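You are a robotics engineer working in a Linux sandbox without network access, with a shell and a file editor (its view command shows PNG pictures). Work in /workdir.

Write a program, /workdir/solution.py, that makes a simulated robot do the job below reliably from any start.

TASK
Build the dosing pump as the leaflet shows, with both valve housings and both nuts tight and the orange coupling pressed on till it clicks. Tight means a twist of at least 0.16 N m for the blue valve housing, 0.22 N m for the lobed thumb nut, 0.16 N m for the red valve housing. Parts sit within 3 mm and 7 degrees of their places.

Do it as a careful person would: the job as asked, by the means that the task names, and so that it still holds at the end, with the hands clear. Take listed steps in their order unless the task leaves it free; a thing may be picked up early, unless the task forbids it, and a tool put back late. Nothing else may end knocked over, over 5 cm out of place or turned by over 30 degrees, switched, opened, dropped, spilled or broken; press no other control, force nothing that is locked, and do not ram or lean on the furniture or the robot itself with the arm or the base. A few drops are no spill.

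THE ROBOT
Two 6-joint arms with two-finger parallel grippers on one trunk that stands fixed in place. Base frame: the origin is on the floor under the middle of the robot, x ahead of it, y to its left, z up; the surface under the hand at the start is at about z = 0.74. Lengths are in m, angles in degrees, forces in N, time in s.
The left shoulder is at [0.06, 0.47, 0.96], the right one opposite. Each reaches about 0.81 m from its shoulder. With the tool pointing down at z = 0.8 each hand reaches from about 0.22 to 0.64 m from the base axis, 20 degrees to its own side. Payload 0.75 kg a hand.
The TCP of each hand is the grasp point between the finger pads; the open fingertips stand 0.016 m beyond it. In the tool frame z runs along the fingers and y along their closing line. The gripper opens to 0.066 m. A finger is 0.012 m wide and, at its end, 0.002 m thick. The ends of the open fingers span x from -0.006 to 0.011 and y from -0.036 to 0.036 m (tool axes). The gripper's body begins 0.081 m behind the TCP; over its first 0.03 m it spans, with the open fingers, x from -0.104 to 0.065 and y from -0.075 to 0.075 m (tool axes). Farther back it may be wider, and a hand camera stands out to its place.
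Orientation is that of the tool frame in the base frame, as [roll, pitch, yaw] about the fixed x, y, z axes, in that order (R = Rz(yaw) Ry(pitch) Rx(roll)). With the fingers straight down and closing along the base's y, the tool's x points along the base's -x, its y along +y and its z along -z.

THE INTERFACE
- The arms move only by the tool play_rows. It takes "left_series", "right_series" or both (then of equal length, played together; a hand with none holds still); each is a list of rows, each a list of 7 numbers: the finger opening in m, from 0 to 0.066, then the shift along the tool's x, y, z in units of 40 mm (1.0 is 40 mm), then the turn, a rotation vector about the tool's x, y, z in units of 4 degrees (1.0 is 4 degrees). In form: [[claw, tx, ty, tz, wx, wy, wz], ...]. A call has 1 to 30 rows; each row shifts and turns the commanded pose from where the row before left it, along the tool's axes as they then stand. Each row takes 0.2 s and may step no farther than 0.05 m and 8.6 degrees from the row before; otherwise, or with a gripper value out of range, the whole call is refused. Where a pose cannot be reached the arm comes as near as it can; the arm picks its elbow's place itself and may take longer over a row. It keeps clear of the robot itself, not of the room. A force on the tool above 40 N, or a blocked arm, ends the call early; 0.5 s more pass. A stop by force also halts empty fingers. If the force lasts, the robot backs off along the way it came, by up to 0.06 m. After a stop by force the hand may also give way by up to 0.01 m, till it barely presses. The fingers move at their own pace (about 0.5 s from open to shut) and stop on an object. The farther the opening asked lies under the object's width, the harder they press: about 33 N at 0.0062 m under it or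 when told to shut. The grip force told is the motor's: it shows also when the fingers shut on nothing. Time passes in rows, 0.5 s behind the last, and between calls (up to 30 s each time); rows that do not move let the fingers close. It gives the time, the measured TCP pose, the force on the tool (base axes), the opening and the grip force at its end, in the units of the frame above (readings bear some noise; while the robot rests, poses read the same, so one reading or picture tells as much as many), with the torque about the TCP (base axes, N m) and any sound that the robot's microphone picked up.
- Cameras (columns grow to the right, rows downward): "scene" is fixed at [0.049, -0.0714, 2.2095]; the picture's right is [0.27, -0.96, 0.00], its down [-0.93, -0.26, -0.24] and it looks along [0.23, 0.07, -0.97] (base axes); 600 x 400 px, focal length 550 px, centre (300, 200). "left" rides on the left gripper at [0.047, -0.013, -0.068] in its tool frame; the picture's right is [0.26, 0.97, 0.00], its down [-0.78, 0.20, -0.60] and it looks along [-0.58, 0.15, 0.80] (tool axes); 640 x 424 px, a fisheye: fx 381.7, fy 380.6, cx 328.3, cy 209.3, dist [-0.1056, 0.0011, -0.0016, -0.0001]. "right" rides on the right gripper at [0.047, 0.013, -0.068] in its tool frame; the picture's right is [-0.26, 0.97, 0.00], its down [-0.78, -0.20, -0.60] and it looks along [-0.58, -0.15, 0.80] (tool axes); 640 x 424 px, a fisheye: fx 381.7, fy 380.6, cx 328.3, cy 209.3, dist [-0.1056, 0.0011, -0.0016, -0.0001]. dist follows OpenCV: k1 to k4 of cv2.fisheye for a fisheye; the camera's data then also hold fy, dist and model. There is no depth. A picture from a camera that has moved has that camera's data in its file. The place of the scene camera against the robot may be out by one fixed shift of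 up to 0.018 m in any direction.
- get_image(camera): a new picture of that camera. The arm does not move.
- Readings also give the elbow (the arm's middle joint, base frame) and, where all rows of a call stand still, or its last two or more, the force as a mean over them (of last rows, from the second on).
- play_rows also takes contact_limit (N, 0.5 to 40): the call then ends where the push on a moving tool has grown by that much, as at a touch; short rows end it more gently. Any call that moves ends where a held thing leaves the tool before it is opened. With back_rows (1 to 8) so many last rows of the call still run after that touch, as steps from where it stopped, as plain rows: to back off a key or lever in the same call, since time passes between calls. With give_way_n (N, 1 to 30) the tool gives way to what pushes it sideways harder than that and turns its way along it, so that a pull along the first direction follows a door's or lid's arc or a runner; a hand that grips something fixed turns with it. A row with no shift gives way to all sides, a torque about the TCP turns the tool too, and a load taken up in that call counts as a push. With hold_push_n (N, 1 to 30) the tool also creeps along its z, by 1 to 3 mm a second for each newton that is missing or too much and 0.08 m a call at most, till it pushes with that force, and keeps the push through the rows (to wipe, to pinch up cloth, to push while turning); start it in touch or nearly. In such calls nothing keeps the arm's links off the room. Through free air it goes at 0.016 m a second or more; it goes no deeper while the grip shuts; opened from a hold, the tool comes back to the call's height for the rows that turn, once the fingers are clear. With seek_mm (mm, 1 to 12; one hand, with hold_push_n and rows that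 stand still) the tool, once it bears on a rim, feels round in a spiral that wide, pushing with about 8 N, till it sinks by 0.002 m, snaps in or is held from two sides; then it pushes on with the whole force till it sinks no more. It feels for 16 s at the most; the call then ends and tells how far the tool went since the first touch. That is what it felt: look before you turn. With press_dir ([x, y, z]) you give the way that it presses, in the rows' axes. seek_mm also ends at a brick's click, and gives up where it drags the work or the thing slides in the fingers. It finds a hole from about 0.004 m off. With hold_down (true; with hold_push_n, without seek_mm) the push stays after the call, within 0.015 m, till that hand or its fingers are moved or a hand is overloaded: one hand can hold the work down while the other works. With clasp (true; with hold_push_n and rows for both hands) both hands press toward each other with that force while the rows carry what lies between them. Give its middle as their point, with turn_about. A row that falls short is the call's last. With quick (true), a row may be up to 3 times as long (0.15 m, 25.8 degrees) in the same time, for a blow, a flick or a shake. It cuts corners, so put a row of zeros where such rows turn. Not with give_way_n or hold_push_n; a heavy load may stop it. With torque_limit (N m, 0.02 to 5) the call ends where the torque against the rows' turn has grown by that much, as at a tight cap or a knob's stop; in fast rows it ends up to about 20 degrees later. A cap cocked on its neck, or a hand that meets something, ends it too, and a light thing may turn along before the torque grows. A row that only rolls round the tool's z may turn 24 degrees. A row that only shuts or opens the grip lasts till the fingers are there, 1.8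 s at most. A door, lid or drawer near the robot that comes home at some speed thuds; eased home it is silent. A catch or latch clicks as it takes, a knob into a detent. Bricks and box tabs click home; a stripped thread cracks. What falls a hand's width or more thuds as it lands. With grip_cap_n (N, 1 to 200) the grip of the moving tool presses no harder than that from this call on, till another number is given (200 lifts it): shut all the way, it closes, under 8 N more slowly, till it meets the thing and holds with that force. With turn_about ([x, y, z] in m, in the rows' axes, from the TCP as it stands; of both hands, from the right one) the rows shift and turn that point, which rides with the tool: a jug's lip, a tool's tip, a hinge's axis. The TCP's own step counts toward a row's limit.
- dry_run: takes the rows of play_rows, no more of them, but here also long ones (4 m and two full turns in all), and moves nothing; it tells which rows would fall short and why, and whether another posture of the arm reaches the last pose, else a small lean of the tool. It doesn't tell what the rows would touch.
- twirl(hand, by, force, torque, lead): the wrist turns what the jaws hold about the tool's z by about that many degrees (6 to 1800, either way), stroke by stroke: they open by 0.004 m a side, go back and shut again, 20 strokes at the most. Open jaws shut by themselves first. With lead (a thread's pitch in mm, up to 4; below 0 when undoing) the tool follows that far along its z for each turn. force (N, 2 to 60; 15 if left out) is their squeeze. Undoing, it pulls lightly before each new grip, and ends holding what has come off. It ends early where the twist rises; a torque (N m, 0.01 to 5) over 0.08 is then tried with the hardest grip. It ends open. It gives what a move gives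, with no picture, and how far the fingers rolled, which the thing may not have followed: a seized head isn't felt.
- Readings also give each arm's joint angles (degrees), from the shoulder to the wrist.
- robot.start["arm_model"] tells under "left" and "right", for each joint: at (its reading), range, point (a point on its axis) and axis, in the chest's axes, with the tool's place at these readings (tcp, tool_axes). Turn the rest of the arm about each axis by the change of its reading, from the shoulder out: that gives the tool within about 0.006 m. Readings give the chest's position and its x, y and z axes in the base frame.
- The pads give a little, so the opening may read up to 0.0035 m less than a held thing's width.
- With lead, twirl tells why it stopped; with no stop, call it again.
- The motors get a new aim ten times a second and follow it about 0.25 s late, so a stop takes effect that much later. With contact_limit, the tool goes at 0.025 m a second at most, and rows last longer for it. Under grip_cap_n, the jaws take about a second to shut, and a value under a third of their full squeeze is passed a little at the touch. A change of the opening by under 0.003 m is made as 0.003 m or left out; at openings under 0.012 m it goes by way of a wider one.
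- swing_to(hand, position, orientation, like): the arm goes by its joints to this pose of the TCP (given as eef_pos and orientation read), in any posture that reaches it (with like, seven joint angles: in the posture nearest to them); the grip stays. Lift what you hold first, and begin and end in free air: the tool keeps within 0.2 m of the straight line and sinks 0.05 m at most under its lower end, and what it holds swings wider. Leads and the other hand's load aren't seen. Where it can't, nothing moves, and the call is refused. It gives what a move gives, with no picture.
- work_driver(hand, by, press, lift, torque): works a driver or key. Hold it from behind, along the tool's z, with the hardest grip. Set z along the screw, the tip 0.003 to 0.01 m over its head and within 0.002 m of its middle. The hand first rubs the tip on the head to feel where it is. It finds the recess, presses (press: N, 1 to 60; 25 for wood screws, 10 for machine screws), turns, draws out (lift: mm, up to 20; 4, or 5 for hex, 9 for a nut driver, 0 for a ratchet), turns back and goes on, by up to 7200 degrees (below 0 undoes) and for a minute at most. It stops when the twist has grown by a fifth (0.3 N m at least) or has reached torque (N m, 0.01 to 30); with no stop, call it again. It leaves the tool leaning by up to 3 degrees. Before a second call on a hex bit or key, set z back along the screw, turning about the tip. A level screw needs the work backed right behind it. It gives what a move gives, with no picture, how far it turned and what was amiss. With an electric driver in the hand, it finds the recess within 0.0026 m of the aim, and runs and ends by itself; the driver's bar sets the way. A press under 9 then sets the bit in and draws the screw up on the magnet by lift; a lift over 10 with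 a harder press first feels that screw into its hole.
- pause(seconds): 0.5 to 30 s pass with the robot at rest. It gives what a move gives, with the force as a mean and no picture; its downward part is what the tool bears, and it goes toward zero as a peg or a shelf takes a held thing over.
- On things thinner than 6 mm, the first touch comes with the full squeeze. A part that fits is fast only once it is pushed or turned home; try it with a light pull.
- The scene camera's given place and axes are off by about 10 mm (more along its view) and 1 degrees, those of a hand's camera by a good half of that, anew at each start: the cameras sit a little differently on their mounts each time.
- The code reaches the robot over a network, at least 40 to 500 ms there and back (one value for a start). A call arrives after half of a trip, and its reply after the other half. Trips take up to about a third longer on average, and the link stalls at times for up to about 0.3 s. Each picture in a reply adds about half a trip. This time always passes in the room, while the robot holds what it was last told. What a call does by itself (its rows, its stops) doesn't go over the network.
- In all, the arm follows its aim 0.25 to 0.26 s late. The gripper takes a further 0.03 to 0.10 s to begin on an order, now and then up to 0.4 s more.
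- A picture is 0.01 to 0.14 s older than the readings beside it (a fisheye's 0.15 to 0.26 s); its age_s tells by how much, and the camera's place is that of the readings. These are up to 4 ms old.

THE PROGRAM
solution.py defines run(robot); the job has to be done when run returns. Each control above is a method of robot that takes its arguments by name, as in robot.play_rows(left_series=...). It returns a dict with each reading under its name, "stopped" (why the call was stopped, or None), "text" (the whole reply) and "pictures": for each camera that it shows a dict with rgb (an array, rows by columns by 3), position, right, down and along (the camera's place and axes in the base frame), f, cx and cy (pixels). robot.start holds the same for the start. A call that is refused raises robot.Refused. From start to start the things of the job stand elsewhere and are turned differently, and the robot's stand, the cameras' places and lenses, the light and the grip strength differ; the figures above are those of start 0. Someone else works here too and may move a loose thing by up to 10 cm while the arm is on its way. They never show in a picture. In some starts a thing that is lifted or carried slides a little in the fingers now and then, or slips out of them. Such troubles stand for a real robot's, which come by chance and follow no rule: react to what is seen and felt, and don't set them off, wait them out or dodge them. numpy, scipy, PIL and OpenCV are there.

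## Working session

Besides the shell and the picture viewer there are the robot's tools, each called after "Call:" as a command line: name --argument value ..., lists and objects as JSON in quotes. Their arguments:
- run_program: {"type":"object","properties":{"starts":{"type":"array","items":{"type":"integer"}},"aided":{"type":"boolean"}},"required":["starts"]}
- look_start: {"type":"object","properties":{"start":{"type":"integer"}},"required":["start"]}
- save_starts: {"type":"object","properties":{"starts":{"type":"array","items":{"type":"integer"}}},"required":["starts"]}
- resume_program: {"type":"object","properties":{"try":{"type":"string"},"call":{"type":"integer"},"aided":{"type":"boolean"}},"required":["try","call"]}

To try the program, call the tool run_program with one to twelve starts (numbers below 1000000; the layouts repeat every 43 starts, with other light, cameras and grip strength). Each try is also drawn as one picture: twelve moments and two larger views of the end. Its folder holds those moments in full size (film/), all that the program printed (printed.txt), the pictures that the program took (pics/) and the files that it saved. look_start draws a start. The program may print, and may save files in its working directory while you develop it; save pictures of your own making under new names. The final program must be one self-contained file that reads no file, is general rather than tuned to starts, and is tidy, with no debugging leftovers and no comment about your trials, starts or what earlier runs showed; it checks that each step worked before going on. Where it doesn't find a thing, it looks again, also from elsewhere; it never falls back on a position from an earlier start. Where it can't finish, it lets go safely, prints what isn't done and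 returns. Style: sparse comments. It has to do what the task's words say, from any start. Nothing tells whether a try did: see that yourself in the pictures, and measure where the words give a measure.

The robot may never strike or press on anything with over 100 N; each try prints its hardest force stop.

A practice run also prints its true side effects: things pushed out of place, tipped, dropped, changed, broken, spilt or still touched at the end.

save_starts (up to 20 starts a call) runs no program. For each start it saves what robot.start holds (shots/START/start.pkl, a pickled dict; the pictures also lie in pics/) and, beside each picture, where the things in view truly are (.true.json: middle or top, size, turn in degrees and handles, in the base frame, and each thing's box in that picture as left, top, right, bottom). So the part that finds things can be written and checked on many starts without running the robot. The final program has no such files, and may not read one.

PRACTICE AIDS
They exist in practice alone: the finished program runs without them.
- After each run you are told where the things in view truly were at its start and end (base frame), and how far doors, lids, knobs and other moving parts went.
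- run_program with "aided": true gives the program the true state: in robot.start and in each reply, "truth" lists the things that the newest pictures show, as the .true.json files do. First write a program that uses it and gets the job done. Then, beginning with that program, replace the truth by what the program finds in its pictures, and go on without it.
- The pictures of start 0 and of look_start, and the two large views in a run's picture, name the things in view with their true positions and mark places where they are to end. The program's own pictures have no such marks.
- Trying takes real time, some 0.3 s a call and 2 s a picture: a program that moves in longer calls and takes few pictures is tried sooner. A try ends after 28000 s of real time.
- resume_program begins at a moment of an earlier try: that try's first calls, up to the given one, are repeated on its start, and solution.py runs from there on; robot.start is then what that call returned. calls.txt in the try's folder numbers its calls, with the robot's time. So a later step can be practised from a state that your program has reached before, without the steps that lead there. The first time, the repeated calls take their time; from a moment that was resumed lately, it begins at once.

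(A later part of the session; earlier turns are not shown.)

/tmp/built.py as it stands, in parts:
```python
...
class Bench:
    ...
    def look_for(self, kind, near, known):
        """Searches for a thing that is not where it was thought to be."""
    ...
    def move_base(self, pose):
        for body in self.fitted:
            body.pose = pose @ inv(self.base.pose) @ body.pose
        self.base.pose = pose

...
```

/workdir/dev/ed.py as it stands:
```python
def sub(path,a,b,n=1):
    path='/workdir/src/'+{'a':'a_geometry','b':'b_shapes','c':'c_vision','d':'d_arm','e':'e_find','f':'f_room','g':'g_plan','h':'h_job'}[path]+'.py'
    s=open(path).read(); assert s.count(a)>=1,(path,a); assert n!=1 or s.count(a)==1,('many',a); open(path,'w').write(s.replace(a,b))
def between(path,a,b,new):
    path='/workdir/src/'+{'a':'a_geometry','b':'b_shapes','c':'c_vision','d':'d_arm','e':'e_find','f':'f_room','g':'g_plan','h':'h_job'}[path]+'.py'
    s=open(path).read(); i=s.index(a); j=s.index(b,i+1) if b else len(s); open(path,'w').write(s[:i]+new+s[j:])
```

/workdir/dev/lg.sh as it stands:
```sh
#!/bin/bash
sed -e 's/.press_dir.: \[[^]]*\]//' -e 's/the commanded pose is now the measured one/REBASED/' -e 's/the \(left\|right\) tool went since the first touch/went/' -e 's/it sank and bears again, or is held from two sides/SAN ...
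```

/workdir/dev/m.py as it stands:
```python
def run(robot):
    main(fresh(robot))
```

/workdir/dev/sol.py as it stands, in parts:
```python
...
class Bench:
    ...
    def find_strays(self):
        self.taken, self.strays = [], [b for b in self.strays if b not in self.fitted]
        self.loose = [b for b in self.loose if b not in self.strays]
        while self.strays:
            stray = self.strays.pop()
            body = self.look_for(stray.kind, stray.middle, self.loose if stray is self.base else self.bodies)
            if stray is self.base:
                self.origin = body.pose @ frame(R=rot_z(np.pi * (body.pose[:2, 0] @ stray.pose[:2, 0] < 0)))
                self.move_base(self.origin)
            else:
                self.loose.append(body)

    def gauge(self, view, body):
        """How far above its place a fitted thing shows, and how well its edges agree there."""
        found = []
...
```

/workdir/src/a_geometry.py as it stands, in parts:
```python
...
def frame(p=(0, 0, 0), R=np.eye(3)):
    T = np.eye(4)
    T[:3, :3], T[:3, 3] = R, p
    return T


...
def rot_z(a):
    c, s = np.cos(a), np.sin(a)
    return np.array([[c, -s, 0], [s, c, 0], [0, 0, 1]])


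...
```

```bash
cd /workdir/dev; cat > e_tmp.py <<'EOF'
from ed import *
sub('h','''            body = self.look_for(stray.kind, stray.middle, self.loose if stray is self.base else self.bodies)
            if stray is self.base:
                self.origin = body.pose @ frame(R=rot_z(np.pi * (body.pose[:2, 0] @ stray.pose[:2, 0] < 0)))
                self.move_base(self.origin)
            else:
                self.loose.append(body)
''','''            if stray is self.base:
                pose = self.look_for('base', stray.middle, self.loose).pose
                self.origin = pose @ frame(R=rot_z(np.pi * (pose[:2, 0] @ stray.pose[:2, 0] < 0)))
                self.move_base(self.origin)
            else:
                with suppress(Trouble):
                    self.loose.append(self.look_for(stray.kind, stray.middle, self.bodies))
''')
EOF
python3 e_tmp.py; cd ..; head -20 src/a_geometry.py; cat src/e_find.py
```

```text
"""Builds the dosing pump. Lengths are in mm and angles in radians, except in the robot's calls."""
import time
from copy import copy
from functools import cached_property
from itertools import islice, product

import cv2
import numpy as np
from scipy import ndimage
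from scipy.optimize import linear_sum_assignment
from scipy.spatial.transform import Rotation

TABLE = 740.0
DEG = np.pi / 180
UP = np.array([0.0, 0.0, 1.0])


class Trouble(Exception):
    """A step that did not work out."""

# ---------------------------------------------------------------- finding things

# kind: how many there are, their colour
STOCK = {'cage': (2, 'teal'), 'coupling': (1, 'orange'), 'sleeve': (1, 'yellow'), 'spacer': (2, 'yellow'),
         'nut': (2, 'dark'), 'seal': (1, 'blue'), 'blue': (1, 'blue'), 'red': (1, 'red'), 'base': (1, 'pale'),
         'yoke': (1, 'pale'), 'gland': (1, 'pale'), 'piston': (1, 'pale'), 'barrel': (1, 'pale'),
         'seat': (2, 'pale'), 'ball': (2, 'pale')}
NAMES = {kind: kind + ' housing' * (kind in ('blue', 'red')) for kind in STOCK}
LANDMARKS = ('cage', 'coupling', 'sleeve', 'spacer', 'nut', 'seal', 'gland', 'seat')
FLAT = np.array([15, 15, 0.01, 1e-4, 1e-4, 0.3])


def standing(p, yaw=0.0):
    return frame((p[0], p[1], TABLE), rot_z(yaw))


def lying(kind, p, yaw):
    shape, axes = SHAPES[kind], rot_z(yaw) @ rot_y(np.pi / 2)
    return frame(np.array([p[0], p[1], TABLE + shape.radius]) - axes[:, 2] * shape.prisms[0].z1 / 2, axes)


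class Patch:
    """How well a thing's silhouette agrees with the colours of one picture."""

    def __init__(self, view, body):
        self.share = self.score = self.weight = self.clear = self.own = 0.0
        self.gone = False
        uv = view.project(apply(body.pose, body.shape.corners))
        if not view.within(view.project(body.middle), -30):
            return
        band = int(np.clip(4 / view.scale(body.middle), 3, 12))
        origin = np.int32(uv.min(0)) - band - 2
        size = np.int32(uv.max(0)) + band + 3 - origin
        shape = np.zeros(size[::-1], np.uint8)
        prisms = body.shape.prisms[:1] if body.kind in ('red', 'base') else body.shape.prisms
        for prism in prisms:
            view.paint(shape, apply(body.pose, prism.corners), origin, bent=len(prism.poly) == 4)
        if body.kind == 'seal':
            holes = [np.zeros_like(shape) for _ in range(2)]
            for hole, z in zip(holes, (1, body.shape.height - 1)):
                view.paint(hole, apply(body.pose, body.shape.marks[0] * [1, 1, 0] + z * UP), origin)
            shape &= 1 - (holes[0] & holes[1])
        around = cv2.dilate(shape, cv2.getStructuringElement(cv2.MORPH_ELLIPSE, (2 * band + 1,) * 2)) > shape
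        open_, own, mat = (crop(m, origin, size) for m in
                           (~view.hidden, view.colour[STOCK[body.kind][1]], view.colour['mat']))
        inside, around = (shape > 0) & open_, around & open_
        if inside.sum() < 15 or around.sum() < 15:
            return
        self.share, self.clear, self.own = inside.sum() / shape.sum(), mat[around].mean(), own[inside].mean()
        self.score = (self.own + 1 - mat[inside].mean()) / 2 - own[around].mean() - 0.3 * (1 - self.clear)
        self.gone = min(self.share, self.clear, mat[inside].mean()) > 0.93 and view.scale(body.middle) < 0.9
        self.weight = self.share ** 2 / view.scale(body.middle) if self.share > 0.4 else 0.0


def crop(mask, origin, size):
    out = np.zeros(size[::-1], bool)
    low, high = np.maximum(origin, 0), np.minimum(origin + size, mask.shape[::-1])
    if (high > low).all():
        out[low[1] - origin[1]:high[1] - origin[1], low[0] - origin[0]:high[0] - origin[0]] = \
            mask[low[1]:high[1], low[0]:high[0]]
    return out


def agreement(views, body):
    """The silhouette's score over the pictures, minding most those in which nothing is in the way."""
    patches = [Patch(view, body) for view in views]
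    weight = np.array([p.weight * (0.15 + p.clear) for p in patches])
    return weight @ [p.score for p in patches] / (weight.sum() + 0.05)


def climb(views, body, steps):
    """Slides and turns the thing on the bench to where its silhouette agrees best."""
    views = sorted(views, key=lambda view: -Patch(view, body).weight)[:5]
    moves = [np.eye(6)[0], np.eye(6)[1]]
    if body.kind in ('base', 'yoke', 'red'):
        moves.append(np.eye(6)[5] / body.shape.radius)
    best = agreement(views, body)
    for step in steps:
        for _ in range(8):
            before = best
            for move in moves:
                for sign in (1, -1):
                    middle = frame(body.middle)
                    trial = Body(body.kind, nudged(middle, sign * step * move) @ inv(middle) @ body.pose)
                    score = agreement(views, trial)
                    if score > best:
                        best, body.pose = score, trial.pose
                        break
            if best == before:
                break
    return best


def guesses(view, kind):
    """Places where a patch of the picture might be a thing of this kind, with their scores."""
    shape = SHAPES[kind]
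    mask = cv2.morphologyEx(np.uint8(view.colour[STOCK[kind][1]] & ~view.hidden), cv2.MORPH_CLOSE, np.ones((3, 3)))
    out = []
    for contour in cv2.findContours(mask, cv2.RETR_LIST, cv2.CHAIN_APPROX_NONE)[0]:
        moments = cv2.moments(contour)
        if moments['m00'] < 25 or cv2.contourArea(contour, True) > 0:
            continue
        z = TABLE + {'base': 20, 'red': 21, 'piston': 40}.get(kind, shape.height / 2)
        p = view.ground(np.array([moments['m10'], moments['m01']]) / moments['m00'], z)
        area = moments['m00'] * view.scale(p) ** 2 / shape.area
        if not (120 < p[0] < 850 and abs(p[1]) < 750 and 0.3 < area < 3):
            continue
        rim = view.ground(contour[:, 0], z)[:, :2]
        if kind in ('base', 'yoke'):
            centre, sides, angle = cv2.minAreaRect(np.float32(rim))
            yaw = wrap(2 * (angle * DEG + (sides[0] > sides[1]) * np.pi / 2)) / 2
            poses = [standing(centre, yaw)]
        elif kind == 'red':
            poses = [standing(p)] + [lying(kind, p, yaw * DEG) for yaw in range(0, 180, 15)]
        elif kind == 'piston':
            foot = view.ground(contour[:, 0], TABLE)
            near = foot[length(foot - view.eye).argmin()]
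            poses = [standing(near + shape.radius * unit((near - view.eye) * [1, 1, 0]))]
        else:
            poses = [standing(p)]
        body = max((Body(kind, pose) for pose in poses), key=lambda b: Patch(view, b).score)
        patch = Patch(view, body)
        if patch.score > 0.15 and patch.clear > 0.3:
            out.append((patch, body))
    return out


def apart(a, b):
    """Whether two things on the bench leave each other room."""
    for one, other in ((a, b), (b, a)):
        prism = one.shape.prisms[0]
        p = apply(inv(one.pose), other.middle)
        if lean(one.pose) < 0.5 and (prism.normal @ p[:2] - prism.offset).max() < 8:
            return False
    return length((a.middle - b.middle)[:2]) > 20


def search(views, kinds, known=()):
    """The things of these kinds that the pictures show, best first."""
    found = []
    for kind in kinds:
        tried = []
        for patch, body in sorted((g for view in views for g in guesses(view, kind)), key=lambda g: -g[0].score):
            if len(tried) > 12 or any(length(body.middle - p) < 6 for p in tried):
                continue
            tried.append(body.middle)
            if all(apart(body, other) for other in known) and agreement(views, body) > 0.1:
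                climb(views, body, (8, 3, 1) if kind in ('base', 'yoke', 'piston') else (2, 1))
                tried.append(body.middle)
                found.append((agreement(views, body), body))
    chosen = []
    for score, body in sorted(found, key=lambda f: -f[0]):
        body.score = score
        others = list(known) + chosen
        if (score > 0.3 and sum(b.kind == body.kind for b in others) < STOCK[body.kind][0]
                and all(apart(body, other) for other in others)):
            chosen.append(body)
    return chosen


# ---------------------------------------------------------------- calibration

def landmarks(views):
    """Things seen in several pictures, each with its edges there; needs no calibration."""
    groups = []
    seen = [(patch.score, view, body) for view in views for kind in LANDMARKS for patch, body in guesses(view, kind)
            if patch.score > 0.55 and patch.share > 0.9]
    taken = []
    for _, view, body in sorted(seen, key=lambda s: -s[0]):
        if any(view is v and not apart(body, b) for v, b in taken):
            continue
        taken.append((view, body))
        sight = fit([view], body, FLAT)[0]
        for first, sights in groups:
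            if first.kind == body.kind and length(first.middle - body.middle) < 35:
                sights.append(sight)
                break
        else:
            groups.append((body, [sight]))
    return [group for group in groups if len(group[1]) > 1]


def adjust(arms, groups, widths):
    """Finds the arms' errors and the things' places that agree best with the edges seen."""
    views = list({id(s.view): s.view for _, sights in groups for s in sights}.values())
    for width in widths:
        size = 18 * len(arms) + 6 * len(groups) + 6 * len(views)
        prior = np.r_[np.tile(ARM_DOUBT, len(arms)), np.tile(FLAT * [9, 9, 1, 1, 1, 1], len(groups)),
                      np.tile(spread(0.25, 0.06), len(views))] ** -2
        H, b = np.diag(prior), np.zeros(size)
        b[:18 * len(arms)] = -np.concatenate([arm.error for arm in arms]) * prior[:18 * len(arms)]
        slopes = [view.arm.camera_slopes(view) for view in views]
        for k, (body, sights) in enumerate(groups):
            for sight in sights:
                sight.reweigh(body.pose, width)
                dH, db = sight.equations(body.pose)
                v, a = views.index(sight.view), arms.index(sight.view.arm)
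                lever = -np.eye(6)
                lever[:3, 3:] = cross(np.eye(3), sight.view.eye - body.pose[:3, 3]).T
                J = np.hstack([lever @ slopes[v], np.eye(6), lever])
                at = np.r_[18 * a + np.arange(18), 18 * len(arms) + 6 * k + np.arange(6),
                           size - 6 * len(views) + 6 * v + np.arange(6)]
                trust = 2 / np.sqrt(len(sight.P) / 8 + 1)
                H[np.ix_(at, at)] += trust * J.T @ dH @ J
                b[at] += trust * J.T @ db
        x = np.linalg.solve(H, b)
        for a, arm in enumerate(arms):
            arm.error = arm.error + x[18 * a:18 * a + 18]
        for k, (body, _) in enumerate(groups):
            body.pose = nudged(body.pose, x[18 * len(arms) + 6 * k:][:6])
        for view in views:
            view.locate()


def calibrate(arms, views):
    """Works out the arms' errors from the pictures; tells the things that they show."""
    if not arms[0].calibrated:
        adjust(arms, landmarks(views), (40, 20, 10, 6, 4, 2, 1.5))
    for arm in arms:
        arm.calibrated = True
    for reaches in ((6, 4), (3, 2)):
        for view in views:
            view.settle()
        found = search(views, list(STOCK))
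        for reach in reaches:
            groups = [(b, [Sight.of(v, b, reach, found) for v in views if v.within(v.project(b.middle), -60)])
                      for b in found if b.kind not in ('red', 'ball', 'nut')]
            adjust(arms, [(b, [s for s in sights if len(s.P) > 8]) for b, sights in groups], (reach, reach / 2))
    return found
```

```bash
cd /workdir; sed -i 's/^from copy import copy$/from contextlib import suppress\nfrom copy import copy/' src/a_geometry.py; echo $(( $(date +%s)+3*3600 )) > dev/deadline; dev/build.sh dev/wrap.py dev/m.py; cd dev; timeout 200 python3 t_plan.py 3 | tail -3
```

```text
3 [478.   3.] 28s seatR4/14 seatL4/22 ballL4/14 ball*L10/0 ballR4/14 cageR6/0 cageL6/0 blueL7/14 (l7:105) red*L16/54 redR7/14 (r7:105) sealL11/47 barrelL7/-22 pistonR5/29 glandR9/36 yokeR10/29 spacerR7/14 spacerR10/36 nutR5/14 (r14:145) nutL5/22 (l14:140) sleeveR9/22 couplingR6/22 (r22)
```

Call:
run_program --starts '[7,8,9,10,11,13,14,15,16,17,18,19]' --aided true

```text
start 7: the program ran to its end; ended at 495 s after 367 calls; force stops 0; side effects: none; picture: runs/039_start7/film.png
truly, at the start (base frame, m): valve seat middle [0.314, 0.424, 0.75], turned -123.0 degrees; valve ball middle [0.492, 0.406, 0.748], turned -3.0 degrees; ball cage middle [0.295, 0.006, 0.751], turned -88.0 degrees; brass spacer middle [0.518, -0.362, 0.745], turned -75.0 degrees; valve seat middle [0.395, 0.033, 0.75], turned -69.0 degrees; valve ball middle [0.57, -0.007, 0.748], turned 75.0 degrees; ball cage middle [0.381, 0.167, 0.751], turned 108.0 degrees; brass spacer middle [0.432, -0.177, 0.745], turned 156.0 degrees; barrel seal middle [0.635, 0.118, 0.744], turned -74.0 degrees; pump barrel middle [0.437, 0.397, 0.777], turned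 -22.0 degrees; pump piston middle [0.402, -0.04, 0.805], turned -163.0 degrees; rod gland middle [0.568, -0.485, 0.757], turned -155.0 degrees; pump yoke middle [0.324, -0.285, 0.745], turned -112.0 degrees; stroke sleeve middle [0.518, -0.25, 0.751], turned 80.0 degrees; blue valve housing middle [0.587, 0.413, 0.765], turned 101.0 degrees; lobed thumb nut middle [0.362, -0.161, 0.752], turned 48.0 degrees
truly, at the end (base frame, m): ball cage middle [0.453, -0.11, 0.801], turned -125.0 degrees; brass spacer middle [0.518, -0.362, 0.745], turned -75.0 degrees; valve seat middle [0.453, -0.11, 0.783], turned 72.0 degrees; valve ball middle [0.453, -0.11, 0.796], turned -8.0 degrees; brass spacer middle [0.432, -0.177, 0.745], turned 156.0 degrees; barrel seal middle [0.635, 0.118, 0.744], turned -74.0 degrees; pump barrel middle [0.437, 0.397, 0.777], turned -22.0 degrees; pump piston middle [0.466, -0.415, 0.805], turned 148.0 degrees; rod gland middle [0.568, -0.485, 0.757], turned -155.0 degrees; pump yoke middle [0.324, -0.285, 0.745], turned -112.0 degrees; stroke sleeve middle [0.518, -0.25, 0.751], turned 80.0 degrees; blue valve housing middle [0.454, 0.094, 0.799], turned -58.0 degrees; lobed thumb nut middle [0.362, -0.161, 0.752], turned 48.0 degrees; red valve housing middle [0.309, 0.148, 0.761], turned 108.0 degrees; lobed thumb nut middle [0.444, -0.276, 0.752], turned 173.0 degrees; rod coupling middle [0.376, -0.439, 0.752], turned 104.0 degrees
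Stopped: no free way for the hand. Not done: blue housing, red housing, seal, barrel, piston, gland, yoke, spacer, nut, sleeve, coupling

start 8: the program ran to its end; ended at 1353 s after 948 calls; force stops 0; side effects: none; picture: runs/039_start8/film.png
truly, at the start (base frame, m): valve seat middle [0.346, 0.186, 0.75], turned 133.0 degrees; valve ball middle [0.419, 0.109, 0.748], turned 97.0 degrees; ball cage middle [0.709, 0.269, 0.751], turned -106.0 degrees; brass spacer middle [0.443, -0.422, 0.745], turned 43.0 degrees; valve seat middle [0.633, 0.378, 0.75], turned 2.0 degrees; valve ball middle [0.49, 0.371, 0.748], turned 58.0 degrees; ball cage middle [0.404, 0.361, 0.751], turned 39.0 degrees; brass spacer middle [0.543, 0.097, 0.745], turned 83.0 degrees; barrel seal middle [0.522, 0.205, 0.744], turned 165.0 degrees; pump barrel middle [0.491, 0.477, 0.777], turned 176.0 degrees; pump piston middle [0.423, -0.517, 0.805], turned 88.0 degrees; rod gland middle [0.527, -0.431, 0.757], turned -129.0 degrees; pump yoke middle [0.388, -0.215, 0.745], turned -45.0 degrees; stroke sleeve middle [0.313, -0.454, 0.751], turned -139.0 degrees; blue valve housing middle [0.308, 0.284, 0.765], turned -139.0 degrees; lobed thumb nut middle [0.589, -0.352, 0.752], turned -72.0 degrees
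truly, at the end (base frame, m): brass spacer middle [0.479, -0.048, 0.873], turned -77.0 degrees; brass spacer middle [0.479, 0.047, 0.873], turned 137.0 degrees; barrel seal middle [0.479, -0.001, 0.772], turned -62.0 degrees; pump barrel middle [0.479, -0.001, 0.813], turned 88.0 degrees; pump piston middle [0.479, -0.001, 0.847], turned -110.0 degrees; rod gland middle [0.478, -0.001, 0.859], turned 45.0 degrees; pump yoke middle [0.478, 0.0, 0.863], turned -91.0 degrees; stroke sleeve middle [0.313, -0.454, 0.751], turned -139.0 degrees; blue valve housing middle [0.48, 0.101, 0.794], turned 63.0 degrees; lobed thumb nut middle [0.479, -0.049, 0.891], turned -106.0 degrees; red valve housing middle [0.478, -0.103, 0.803], turned -117.0 degrees; lobed thumb nut middle [0.629, -0.258, 0.752], turned 4.0 degrees; rod coupling middle [0.608, -0.157, 0.752], turned 146.0 degrees; pump block middle [0.479, -0.001, 0.814], turned -90.0 degrees; leaflet middle [0.812, -0.054, 0.873], turned -91.0 degrees; ball rest middle [0.445, 0.225, 0.744], turned -90.0 degrees
Stopped: no free way for the hand. Not done: nut, sleeve, coupling

start 9: the program ran to its end; ended at 2031 s after 1359 calls; force stops 0; side effects: none; picture: runs/039_start9/film.png
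truly, at the start (base frame, m): valve seat middle [0.576, -0.118, 0.75], turned -5.0 degrees; valve ball middle [0.567, 0.053, 0.748], turned 109.0 degrees; ball cage middle [0.545, -0.068, 0.751], turned -149.0 degrees; brass spacer middle [0.377, -0.336, 0.745], turned 144.0 degrees; valve seat middle [0.652, 0.169, 0.75], turned 138.0 degrees; valve ball middle [0.385, 0.054, 0.748], turned -37.0 degrees; ball cage middle [0.585, -0.198, 0.751], turned 165.0 degrees; brass spacer middle [0.504, -0.564, 0.745], turned 154.0 degrees; barrel seal middle [0.329, -0.168, 0.744], turned 74.0 degrees; pump barrel middle [0.534, 0.24, 0.777], turned -40.0 degrees; pump piston middle [0.333, -0.474, 0.805], turned 122.0 degrees; rod gland middle [0.645, -0.421, 0.757], turned 154.0 degrees; pump yoke middle [0.486, -0.422, 0.745], turned 19.0 degrees; stroke sleeve middle [0.329, -0.263, 0.751], turned -123.0 degrees; blue valve housing middle [0.468, 0.123, 0.765], turned -92.0 degrees; lobed thumb nut middle [0.721, -0.476, 0.752], turned 118.0 degrees
truly, at the end (base frame, m): brass spacer middle [0.475, -0.251, 0.873], turned 176.0 degrees; brass spacer middle [0.471, -0.155, 0.874], turned -158.0 degrees; barrel seal middle [0.473, -0.202, 0.772], turned -65.0 degrees; pump barrel middle [0.473, -0.203, 0.813], turned -49.0 degrees; pump piston middle [0.473, -0.203, 0.847], turned 155.0 degrees; rod gland middle [0.473, -0.203, 0.859], turned 158.0 degrees; pump yoke middle [0.473, -0.203, 0.863], turned 92.0 degrees; stroke sleeve middle [0.473, -0.203, 0.887], turned -68.0 degrees; blue valve housing middle [0.468, -0.1, 0.794], turned -171.0 degrees; lobed thumb nut middle [0.475, -0.25, 0.89], turned 41.0 degrees; red valve housing middle [0.478, -0.304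, 0.803], turned -33.0 degrees; lobed thumb nut middle [0.471, -0.154, 0.891], turned 13.0 degrees; rod coupling middle [0.473, -0.203, 0.915], turned 86.0 degrees
The pump is built.

start 10: the program ran to its end; ended at 1298 s after 1011 calls; force stops 0; side effects: none; picture: runs/039_start10/film.png
truly, at the start (base frame, m): valve seat middle [0.459, 0.249, 0.75], turned 143.0 degrees; valve ball middle [0.389, -0.094, 0.748], turned -108.0 degrees; ball cage middle [0.298, -0.107, 0.751], turned 40.0 degrees; brass spacer middle [0.583, -0.389, 0.745], turned 60.0 degrees; valve seat middle [0.579, -0.214, 0.75], turned 144.0 degrees; valve ball middle [0.344, -0.149, 0.748], turned -159.0 degrees; ball cage middle [0.691, 0.115, 0.751], turned -32.0 degrees; brass spacer middle [0.565, -0.604, 0.745], turned 106.0 degrees; barrel seal middle [0.446, 0.34, 0.744], turned -167.0 degrees; pump barrel middle [0.554, 0.172, 0.777], turned 150.0 degrees; pump piston middle [0.361, -0.206, 0.805], turned 150.0 degrees; rod gland middle [0.64, -0.451, 0.757], turned -57.0 degrees; pump yoke middle [0.448, -0.468, 0.745], turned 96.0 degrees; stroke sleeve middle [0.567, 0.018, 0.751], turned -171.0 degrees; blue valve housing middle [0.364, 0.213, 0.765], turned -74.0 degrees; lobed thumb nut middle [0.526, -0.273, 0.752], turned -117.0 degrees
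truly, at the end (base frame, m): brass spacer middle [0.583, -0.389, 0.745], turned 60.0 degrees; brass spacer middle [0.565, -0.604, 0.745], turned 106.0 degrees; barrel seal middle [0.479, -0.099, 0.779], turned 54.0 degrees; pump barrel middle [0.287, -0.005, 0.777], turned 103.0 degrees; pump piston middle [0.361, -0.206, 0.805], turned 150.0 degrees; rod gland middle [0.64, -0.451, 0.757], turned -57.0 degrees; pump yoke middle [0.448, -0.468, 0.745], turned 96.0 degrees; stroke sleeve middle [0.567, 0.018, 0.751], turned -171.0 degrees; blue valve housing middle [0.48, 0.002, 0.794], turned -158.0 degrees; lobed thumb nut middle [0.526, -0.273, 0.752], turned -117.0 degrees; red valve housing middle [0.479, -0.202, 0.803], turned 103.0 degrees; lobed thumb nut middle [0.449, -0.297, 0.752], turned -86.0 degrees; rod coupling middle [0.525, -0.425, 0.752], turned -166.0 degrees
Stopped: no seal is to be seen. Not done: seal, barrel, piston, gland, yoke, spacer, nut, sleeve, coupling

start 11: the program ran to its end; ended at 112 s after 48 calls; force stops 0; side effects: none; picture: runs/039_start11/film.png
truly, at the start (base frame, m): valve seat middle [0.339, 0.026, 0.75], turned 86.0 degrees; valve ball middle [0.439, 0.392, 0.748], turned -36.0 degrees; ball cage middle [0.492, 0.318, 0.751], turned -147.0 degrees; brass spacer middle [0.507, -0.022, 0.745], turned -55.0 degrees; valve seat middle [0.282, 0.136, 0.75], turned -147.0 degrees; valve ball middle [0.444, 0.228, 0.748], turned -156.0 degrees; ball cage middle [0.31, 0.233, 0.751], turned -62.0 degrees; brass spacer middle [0.537, 0.127, 0.745], turned 47.0 degrees; barrel seal middle [0.549, 0.542, 0.744], turned 107.0 degrees; pump barrel middle [0.342, 0.1, 0.777], turned -169.0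 degrees; pump piston middle [0.531, -0.239, 0.805], turned 103.0 degrees; rod gland middle [0.281, -0.027, 0.757], turned 25.0 degrees; pump yoke middle [0.326, -0.254, 0.745], turned -171.0 degrees; stroke sleeve middle [0.335, -0.14, 0.751], turned 31.0 degrees; blue valve housing middle [0.52, 0.418, 0.765], turned 97.0 degrees; lobed thumb nut middle [0.347, -0.364, 0.752], turned -31.0 degrees
truly, at the end (base frame, m): valve seat middle [0.339, 0.026, 0.75], turned 86.0 degrees; valve ball middle [0.439, 0.392, 0.748], turned -36.0 degrees; ball cage middle [0.492, 0.318, 0.751], turned -147.0 degrees; brass spacer middle [0.507, -0.022, 0.745], turned -55.0 degrees; valve seat middle [0.282, 0.136, 0.75], turned -147.0 degrees; valve ball middle [0.444, 0.228, 0.748], turned -156.0 degrees; ball cage middle [0.31, 0.233, 0.751], turned -62.0 degrees; brass spacer middle [0.537, 0.127, 0.745], turned 47.0 degrees; barrel seal middle [0.549, 0.542, 0.744], turned 107.0 degrees; pump barrel middle [0.342, 0.1, 0.777], turned -169.0 degrees; pump piston middle [0.531, -0.239, 0.805], turned 103.0 degrees; rod gland middle [0.281, -0.027, 0.757], turned 25.0 degrees; pump yoke middle [0.326, -0.254, 0.745], turned -171.0 degrees; stroke sleeve middle [0.335, -0.14, 0.751], turned 31.0 degrees; blue valve housing middle [0.52, 0.418, 0.765], turned 97.0 degrees; lobed thumb nut middle [0.347, -0.364, 0.752], turned -31.0 degrees
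Stopped: no way to bring the seat to its place. Not done: seat, ball, cage, blue housing, red housing, seal, barrel, piston, gland, yoke, spacer, nut, sleeve, coupling

start 13: the program ran to its end; ended at 1062 s after 742 calls; force stops 0; side effects: none; picture: runs/039_start13/film.png
truly, at the start (base frame, m): valve seat middle [0.465, 0.427, 0.75], turned -167.0 degrees; valve ball middle [0.386, 0.394, 0.748], turned 34.0 degrees; ball cage middle [0.252, 0.079, 0.751], turned 9.0 degrees; brass spacer middle [0.42, -0.28, 0.745], turned -16.0 degrees; valve seat middle [0.515, -0.124, 0.75], turned 116.0 degrees; valve ball middle [0.327, 0.16, 0.748], turned 39.0 degrees; ball cage middle [0.402, 0.303, 0.751], turned 122.0 degrees; brass spacer middle [0.348, 0.07, 0.745], turned -129.0 degrees; barrel seal middle [0.556, 0.304, 0.744], turned 94.0 degrees; pump barrel middle [0.576, 0.24, 0.777], turned 10.0 degrees; pump piston middle [0.524, -0.372, 0.805], turned 109.0 degrees; rod gland middle [0.329, -0.082, 0.757], turned -118.0 degrees; pump yoke middle [0.302, -0.188, 0.745], turned -159.0 degrees; stroke sleeve middle [0.43, -0.365, 0.751], turned 64.0 degrees; blue valve housing middle [0.305, 0.285, 0.765], turned 10.0 degrees; lobed thumb nut middle [0.556, -0.228, 0.752], turned -43.0 degrees
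truly, at the end (base frame, m): brass spacer middle [0.42, -0.28, 0.745], turned -16.0 degrees; brass spacer middle [0.348, 0.07, 0.745], turned -129.0 degrees; barrel seal middle [0.429, -0.002, 0.779], turned -140.0 degrees; pump barrel middle [0.493, 0.289, 0.777], turned 10.0 degrees; pump piston middle [0.524, -0.372, 0.805], turned 109.0 degrees; rod gland middle [0.329, -0.082, 0.757], turned -118.0 degrees; pump yoke middle [0.302, -0.188, 0.745], turned -159.0 degrees; stroke sleeve middle [0.43, -0.365, 0.751], turned 64.0 degrees; blue valve housing middle [0.43, 0.101, 0.794], turned 121.0 degrees; lobed thumb nut middle [0.556, -0.228, 0.752], turned -43.0 degrees; red valve housing middle [0.427, -0.103, 0.803], turned -108.0 degrees; lobed thumb nut middle [0.372, -0.352, 0.752], turned -159.0 degrees; rod coupling middle [0.524, -0.044, 0.752], turned -45.0 degrees; ball rest middle [0.395, 0.225, 0.744], turned -90.0 degrees
Stopped: no free way for the hand. Not done: barrel, piston, gland, yoke, spacer, nut, sleeve, coupling

start 14: the program ran to its end; ended at 1228 s after 770 calls; force stops 0; side effects: dp barrel on the floor; picture: runs/039_start14/film.png
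truly, at the start (base frame, m): valve seat middle [0.368, 0.028, 0.75], turned -32.0 degrees; valve ball middle [0.605, -0.017, 0.748], turned 136.0 degrees; ball cage middle [0.302, -0.086, 0.751], turned 35.0 degrees; brass spacer middle [0.544, -0.151, 0.745], turned -35.0 degrees; valve seat middle [0.523, 0.333, 0.75], turned 45.0 degrees; valve ball middle [0.359, 0.155, 0.748], turned -83.0 degrees; ball cage middle [0.575, 0.085, 0.751], turned 159.0 degrees; brass spacer middle [0.701, -0.298, 0.745], turned -31.0 degrees; barrel seal middle [0.361, 0.226, 0.744], turned -122.0 degrees; pump barrel middle [0.458, 0.295, 0.777], turned 139.0 degrees; pump piston middle [0.493, -0.304, 0.805], turned -35.0 degrees; rod gland middle [0.416, -0.493, 0.757], turned -57.0 degrees; pump yoke middle [0.379, -0.294, 0.745], turned -112.0 degrees; stroke sleeve middle [0.492, -0.367, 0.751], turned -47.0 degrees; blue valve housing middle [0.646, 0.165, 0.765], turned -101.0 degrees; lobed thumb nut middle [0.409, -0.165, 0.752], turned -79.0 degrees
truly, at the end (base frame, m): brass spacer middle [0.544, -0.151, 0.745], turned -35.0 degrees; brass spacer middle [0.701, -0.298, 0.745], turned -31.0 degrees; barrel seal middle [0.479, -0.051, 0.772], turned 144.0 degrees; pump barrel middle [0.562, -0.749, 0.022], turned 70.0 degrees; pump piston middle [0.429, -0.182, 0.752], turned -126.0 degrees; rod gland middle [0.568, -0.023, 0.758], turned -102.0 degrees; pump yoke middle [0.379, -0.294, 0.745], turned -112.0 degrees; stroke sleeve middle [0.5, -0.36, 0.751], turned -34.0 degrees; blue valve housing middle [0.48, 0.051, 0.794], turned -104.0 degrees; lobed thumb nut middle [0.482, -0.38, 0.754], turned -142.0 degrees; red valve housing middle [0.478, -0.153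, 0.803], turned -98.0 degrees; lobed thumb nut middle [0.496, -0.475, 0.752], turned 91.0 degrees; rod coupling middle [0.395, -0.433, 0.752], turned -43.0 degrees
Stopped: no way to bring the gland to its place. Not done: gland, yoke, spacer, nut, sleeve, coupling

start 15: the program ran to its end; ended at 1322 s after 797 calls; force stops 0; side effects: none; picture: runs/039_start15/film.png
truly, at the start (base frame, m): valve seat middle [0.275, 0.245, 0.75], turned 142.0 degrees; valve ball middle [0.453, 0.128, 0.748], turned 17.0 degrees; ball cage middle [0.356, 0.274, 0.751], turned -175.0 degrees; brass spacer middle [0.318, -0.478, 0.745], turned 150.0 degrees; valve seat middle [0.6, 0.034, 0.75], turned -102.0 degrees; valve ball middle [0.483, -0.2, 0.748], turned -90.0 degrees; ball cage middle [0.345, 0.335, 0.751], turned -158.0 degrees; brass spacer middle [0.412, -0.251, 0.745], turned 5.0 degrees; barrel seal middle [0.556, 0.179, 0.744], turned -131.0 degrees; pump barrel middle [0.61, 0.364, 0.777], turned -93.0 degrees; pump piston middle [0.324, -0.317, 0.805], turned -179.0 degrees; rod gland middle [0.576, -0.383, 0.757], turned 75.0 degrees; pump yoke middle [0.272, -0.199, 0.745], turned -105.0 degrees; stroke sleeve middle [0.348, -0.396, 0.751], turned -123.0 degrees; blue valve housing middle [0.328, 0.08, 0.765], turned -94.0 degrees; lobed thumb nut middle [0.311, -0.081, 0.752], turned -96.0 degrees
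truly, at the end (base frame, m): brass spacer middle [0.318, -0.478, 0.745], turned 150.0 degrees; brass spacer middle [0.412, -0.251, 0.745], turned 5.0 degrees; barrel seal middle [0.427, -0.055, 0.772], turned -42.0 degrees; pump barrel middle [0.427, -0.055, 0.813], turned -124.0 degrees; pump piston middle [0.427, -0.056, 0.847], turned -160.0 degrees; rod gland middle [0.427, -0.056, 0.859], turned 131.0 degrees; pump yoke middle [0.43, -0.056, 0.885], turned -96.0 degrees; stroke sleeve middle [0.348, -0.396, 0.751], turned -123.0 degrees; blue valve housing middle [0.427, 0.047, 0.794], turned -69.0 degrees; lobed thumb nut middle [0.311, -0.081, 0.752], turned -96.0 degrees; red valve housing middle [0.426, -0.157, 0.803], turned -16.0 degrees; lobed thumb nut middle [0.531, -0.308, 0.752], turned 62.0 degrees; rod coupling middle [0.556, -0.123, 0.752], turned 103.0 degrees
Stopped: no way to bring the yoke to its place. Not done: yoke, spacer, nut, sleeve, coupling

start 16: the program ran to its end; ended at 392 s after 267 calls; force stops 0; side effects: none; picture: runs/039_start16/film.png
truly, at the start (base frame, m): valve seat middle [0.247, 0.068, 0.75], turned -54.0 degrees; valve ball middle [0.311, -0.039, 0.748], turned 22.0 degrees; ball cage middle [0.312, -0.152, 0.751], turned 72.0 degrees; brass spacer middle [0.244, -0.074, 0.745], turned -143.0 degrees; valve seat middle [0.605, 0.208, 0.75], turned 64.0 degrees; valve ball middle [0.304, 0.285, 0.748], turned 139.0 degrees; ball cage middle [0.518, 0.149, 0.751], turned 104.0 degrees; brass spacer middle [0.476, -0.396, 0.745], turned -101.0 degrees; barrel seal middle [0.519, -0.009, 0.744], turned -32.0 degrees; pump barrel middle [0.487, 0.28, 0.777], turned 106.0 degrees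; pump piston middle [0.27, -0.626, 0.805], turned 124.0 degrees; rod gland middle [0.412, -0.356, 0.757], turned -138.0 degrees; pump yoke middle [0.328, -0.371, 0.745], turned 93.0 degrees; stroke sleeve middle [0.253, -0.202, 0.751], turned 149.0 degrees; blue valve housing middle [0.303, 0.195, 0.765], turned 163.0 degrees; lobed thumb nut middle [0.606, -0.144, 0.752], turned -75.0 degrees
truly, at the end (base frame, m): valve seat middle [0.43, -0.252, 0.783], turned -51.0 degrees; valve ball middle [0.43, -0.252, 0.796], turned 33.0 degrees; ball cage middle [0.429, -0.252, 0.801], turned 31.0 degrees; brass spacer middle [0.244, -0.074, 0.745], turned -143.0 degrees; brass spacer middle [0.476, -0.396, 0.745], turned -101.0 degrees; barrel seal middle [0.519, -0.009, 0.744], turned -32.0 degrees; pump barrel middle [0.487, 0.28, 0.777], turned 106.0 degrees; pump piston middle [0.27, -0.626, 0.805], turned 124.0 degrees; rod gland middle [0.412, -0.356, 0.757], turned -138.0 degrees; pump yoke middle [0.328, -0.371, 0.745], turned 93.0 degrees; stroke sleeve middle [0.253, -0.202, 0.751], turned 149.0 degrees; blue valve housing middle [0.43, -0.048, 0.8], turned -4.0 degrees; lobed thumb nut middle [0.606, -0.144, 0.752], turned -75.0 degrees; red valve housing middle [0.575, 0.084, 0.761], turned -82.0 degrees; lobed thumb nut middle [0.336, -0.54, 0.752], turned -79.0 degrees; rod coupling middle [0.548, -0.454, 0.752], turned -61.0 degrees
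Stopped: no free way for the hand. Not done: blue housing, red housing, seal, barrel, piston, gland, yoke, spacer, nut, sleeve, coupling

start 17: the program ran to its end; ended at 732 s after 451 calls; force stops 0; side effects: none; picture: runs/039_start17/film.png
truly, at the start (base frame, m): valve seat middle [0.315, 0.214, 0.75], turned -32.0 degrees; ball cage middle [0.543, 0.399, 0.751], turned -11.0 degrees; brass spacer middle [0.451, -0.367, 0.745], turned 148.0 degrees; valve seat middle [0.379, 0.554, 0.75], turned -122.0 degrees; valve ball middle [0.385, 0.489, 0.748], turned 111.0 degrees; ball cage middle [0.618, 0.408, 0.751], turned 52.0 degrees; brass spacer middle [0.397, -0.055, 0.745], turned -155.0 degrees; barrel seal middle [0.382, 0.124, 0.744], turned 51.0 degrees; pump barrel middle [0.629, 0.238, 0.777], turned -1.0 degrees; pump piston middle [0.426, -0.311, 0.805], turned 55.0 degrees; rod gland middle [0.61, 0.052, 0.757], turned -116.0 degrees; pump yoke middle [0.526, -0.223, 0.745], turned -138.0 degrees; stroke sleeve middle [0.353, -0.224, 0.751], turned 85.0 degrees; blue valve housing middle [0.342, 0.271, 0.765], turned -101.0 degrees; lobed thumb nut middle [0.652, -0.209, 0.752], turned -82.0 degrees; red valve housing middle [0.515, 0.583, 0.761], turned -126.0 degrees
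truly, at the end (base frame, m): brass spacer middle [0.451, -0.367, 0.745], turned 148.0 degrees; brass spacer middle [0.397, -0.055, 0.745], turned -155.0 degrees; barrel seal middle [0.308, 0.148, 0.744], turned 49.0 degrees; pump barrel middle [0.629, 0.238, 0.777], turned -1.0 degrees; pump piston middle [0.426, -0.311, 0.805], turned 55.0 degrees; rod gland middle [0.61, 0.052, 0.757], turned -116.0 degrees; pump yoke middle [0.526, -0.223, 0.745], turned -138.0 degrees; stroke sleeve middle [0.353, -0.224, 0.751], turned 85.0 degrees; blue valve housing middle [0.48, 0.152, 0.794], turned -114.0 degrees; lobed thumb nut middle [0.652, -0.209, 0.752], turned -82.0 degrees; red valve housing middle [0.48, -0.052, 0.808], turned -173.0 degrees; lobed thumb nut middle [0.583, -0.036, 0.752], turned -114.0 degrees; rod coupling middle [0.317, -0.167, 0.752], turned -112.0 degrees; ball rest middle [0.445, 0.275, 0.744], turned -90.0 degrees
Stopped: a place is out of reach. Not done: red housing, seal, barrel, piston, gland, yoke, spacer, nut, sleeve, coupling

start 18: the program ran to its end; ended at 1126 s after 825 calls; force stops 0; side effects: none; picture: runs/039_start18/film.png
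truly, at the start (base frame, m): valve seat middle [0.427, 0.419, 0.75], turned -13.0 degrees; valve ball middle [0.361, 0.081, 0.748], turned -82.0 degrees; ball cage middle [0.244, -0.03, 0.751], turned -41.0 degrees; brass spacer middle [0.437, -0.254, 0.745], turned 90.0 degrees; valve seat middle [0.532, 0.085, 0.75], turned -87.0 degrees; valve ball middle [0.305, 0.265, 0.748], turned -104.0 degrees; ball cage middle [0.514, 0.222, 0.751], turned 117.0 degrees; brass spacer middle [0.591, -0.218, 0.745], turned -29.0 degrees; barrel seal middle [0.365, 0.394, 0.744], turned -37.0 degrees; pump barrel middle [0.27, 0.351, 0.777], turned 42.0 degrees; pump piston middle [0.257, 0.158, 0.805], turned 147.0 degrees; rod gland middle [0.602, 0.057, 0.757], turned -63.0 degrees; pump yoke middle [0.338, -0.461, 0.745], turned 17.0 degrees; stroke sleeve middle [0.511, 0.139, 0.751], turned -65.0 degrees; blue valve housing middle [0.578, 0.304, 0.765], turned -150.0 degrees; lobed thumb nut middle [0.292, 0.045, 0.752], turned 160.0 degrees
truly, at the end (base frame, m): brass spacer middle [0.437, -0.254, 0.745], turned 90.0 degrees; brass spacer middle [0.591, -0.218, 0.745], turned -29.0 degrees; barrel seal middle [0.389, 0.089, 0.78], turned 115.0 degrees; pump barrel middle [0.27, 0.351, 0.777], turned 42.0 degrees; pump piston middle [0.257, 0.158, 0.805], turned 147.0 degrees; rod gland middle [0.602, 0.057, 0.757], turned -63.0 degrees; pump yoke middle [0.338, -0.461, 0.745], turned 17.0 degrees; stroke sleeve middle [0.511, 0.139, 0.751], turned -65.0 degrees; blue valve housing middle [0.423, 0.187, 0.794], turned -170.0 degrees; lobed thumb nut middle [0.292, 0.045, 0.752], turned 160.0 degrees; red valve housing middle [0.358, -0.007, 0.803], turned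 -40.0 degrees; lobed thumb nut middle [0.304, -0.011, 0.752], turned 5.0 degrees; rod coupling middle [0.517, -0.344, 0.752], turned 56.0 degrees; ball rest middle [0.395, 0.275, 0.744], turned -90.0 degrees
Stopped: no seal is to be seen. Not done: seal, barrel, piston, gland, yoke, spacer, nut, sleeve, coupling

start 19: the program ran to its end; ended at 1372 s after 699 calls; force stops 0; side effects: dp piston is still touched; picture: runs/039_start19/film.png
truly, at the start (base frame, m): valve seat middle [0.376, 0.374, 0.75], turned 39.0 degrees; valve ball middle [0.447, -0.008, 0.748], turned -56.0 degrees; ball cage middle [0.467, 0.262, 0.751], turned 88.0 degrees; brass spacer middle [0.547, -0.249, 0.745], turned -95.0 degrees; valve seat middle [0.46, 0.195, 0.75], turned 41.0 degrees; valve ball middle [0.555, 0.09, 0.748], turned -118.0 degrees; ball cage middle [0.355, 0.319, 0.751], turned 117.0 degrees; brass spacer middle [0.385, -0.506, 0.745], turned -78.0 degrees; barrel seal middle [0.595, 0.347, 0.744], turned -129.0 degrees; pump barrel middle [0.247, 0.07, 0.777], turned -99.0 degrees; pump piston middle [0.458, 0.056, 0.805], turned 52.0 degrees; rod gland middle [0.287, -0.038, 0.757], turned 23.0 degrees; pump yoke middle [0.394, -0.284, 0.745], turned 165.0 degrees; stroke sleeve middle [0.207, -0.11, 0.751], turned -33.0 degrees; blue valve housing middle [0.219, 0.368, 0.765], turned 10.0 degrees; lobed thumb nut middle [0.28, -0.302, 0.752], turned 88.0 degrees
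truly, at the end (base frame, m): brass spacer middle [0.547, -0.249, 0.745], turned -95.0 degrees; brass spacer middle [0.385, -0.506, 0.745], turned -78.0 degrees; barrel seal middle [0.38, -0.05, 0.772], turned 160.0 degrees; pump barrel middle [0.38, -0.05, 0.813], turned -92.0 degrees; pump piston middle [0.301, 0.535, 0.994], turned 114.0 degrees; rod gland middle [0.287, -0.038, 0.757], turned 23.0 degrees; pump yoke middle [0.394, -0.284, 0.745], turned 165.0 degrees; stroke sleeve middle [0.207, -0.11, 0.751], turned -33.0 degrees; blue valve housing middle [0.38, 0.052, 0.794], turned -48.0 degrees; lobed thumb nut middle [0.28, -0.302, 0.752], turned 88.0 degrees; red valve housing middle [0.38, -0.152, 0.803], turned 18.0 degrees; lobed thumb nut middle [0.467, -0.401, 0.752], turned 19.0 degrees; rod coupling middle [0.277, -0.111, 0.752], turned -85.0 degrees
Stopped: no room to put the piston down. Not done: piston, gland, yoke, spacer, nut, sleeve, coupling
While clearing up: no room to put the piston down.
```

```bash
cd /workdir; for s in 7 8 9 10 11 13 14 15 16 17 18 19; do echo "== $s"; dev/lg.sh 039_start$s 150 | grep -E "TROUBLE|STRAY|thud|DRAG" | head -14; done
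```

```text
== 7
  88 DRAG [-25.  25.   0.] right 32.9 [ 0.3  0.3 -0.1] [ 1.2  1.3 -1.6]
 120 DRAG [-35.   0.   0.] right 32.9 [-28.4  -7.8  -0.9] [ 1.7  1.1 -1. ]
 362 TROUBLE no free way for the hand
 362 TROUBLE no free way for the hand
 362 TROUBLE no free way for the hand
 362 TROUBLE no free way for the hand
 362 TROUBLE no free way for the hand
== 8
 215   STRAY cage [410. 363. 752.]
 215 TROUBLE the cage is no longer there
 637 TROUBLE the fingers did not get round the red housing
 943 TROUBLE no free way for the hand
 943 TROUBLE no free way for the hand
 943 TROUBLE no free way for the hand
 943 TROUBLE no free way for the hand
 943 TROUBLE no free way for the hand
== 9
 330 TROUBLE the fingers did not get round the blue housing
== 10
 273 TROUBLE the base is not where it was
 733 TROUBLE the seal is not in its place
1007 TROUBLE no seal is to be seen
== 11
  44 TROUBLE no way to bring the seat to its place
  44 TROUBLE no way to bring the seat to its place
  44 TROUBLE no way to bring the seat to its place
  44 TROUBLE no way to bring the seat to its place
  44 TROUBLE no way to bring the seat to its place
== 13
 381 TROUBLE the red housing is no longer there
 623 TROUBLE no free way for the hand
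 649 TROUBLE no free way for the hand
 673 TROUBLE no free way for the hand
 700 TROUBLE no free way for the hand
 725 TROUBLE no free way for the hand
== 14
 720     >> {} heard: thud, thud
 763 TROUBLE the gland is not in its place
 766 TROUBLE no way to bring the gland to its place
 766 TROUBLE no way to bring the gland to its place
 766 TROUBLE no way to bring the gland to its place
 766 TROUBLE no way to bring the gland to its place
== 15
 617 TROUBLE no free way for the hand
 782 TROUBLE the yoke is not in the fingers
 793 TROUBLE no way to bring the yoke to its place
 793 TROUBLE no way to bring the yoke to its place
 793 TROUBLE no way to bring the yoke to its place
 793 TROUBLE no way to bring the yoke to its place
== 16
 263 TROUBLE no free way for the hand
 263 TROUBLE no free way for the hand
 263 TROUBLE no free way for the hand
 263 TROUBLE no free way for the hand
 263 TROUBLE no free way for the hand
== 17
 176   STRAY seal [383. 125. 744.]
 447 TROUBLE a place is out of reach
 447 TROUBLE a place is out of reach
 447 TROUBLE a place is out of reach
 447 TROUBLE a place is out of reach
 447 TROUBLE a place is out of reach
== 18
  82   STRAY seal [361. 396. 744.]
 549 TROUBLE the seal is not in its place
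 821 TROUBLE no seal is to be seen
== 19
 690 TROUBLE the piston does not go in
 691 TROUBLE no room to put the piston down
 692 TROUBLE no room to put the piston down
 693 TROUBLE no room to put the piston down
 694 TROUBLE no room to put the piston down
```

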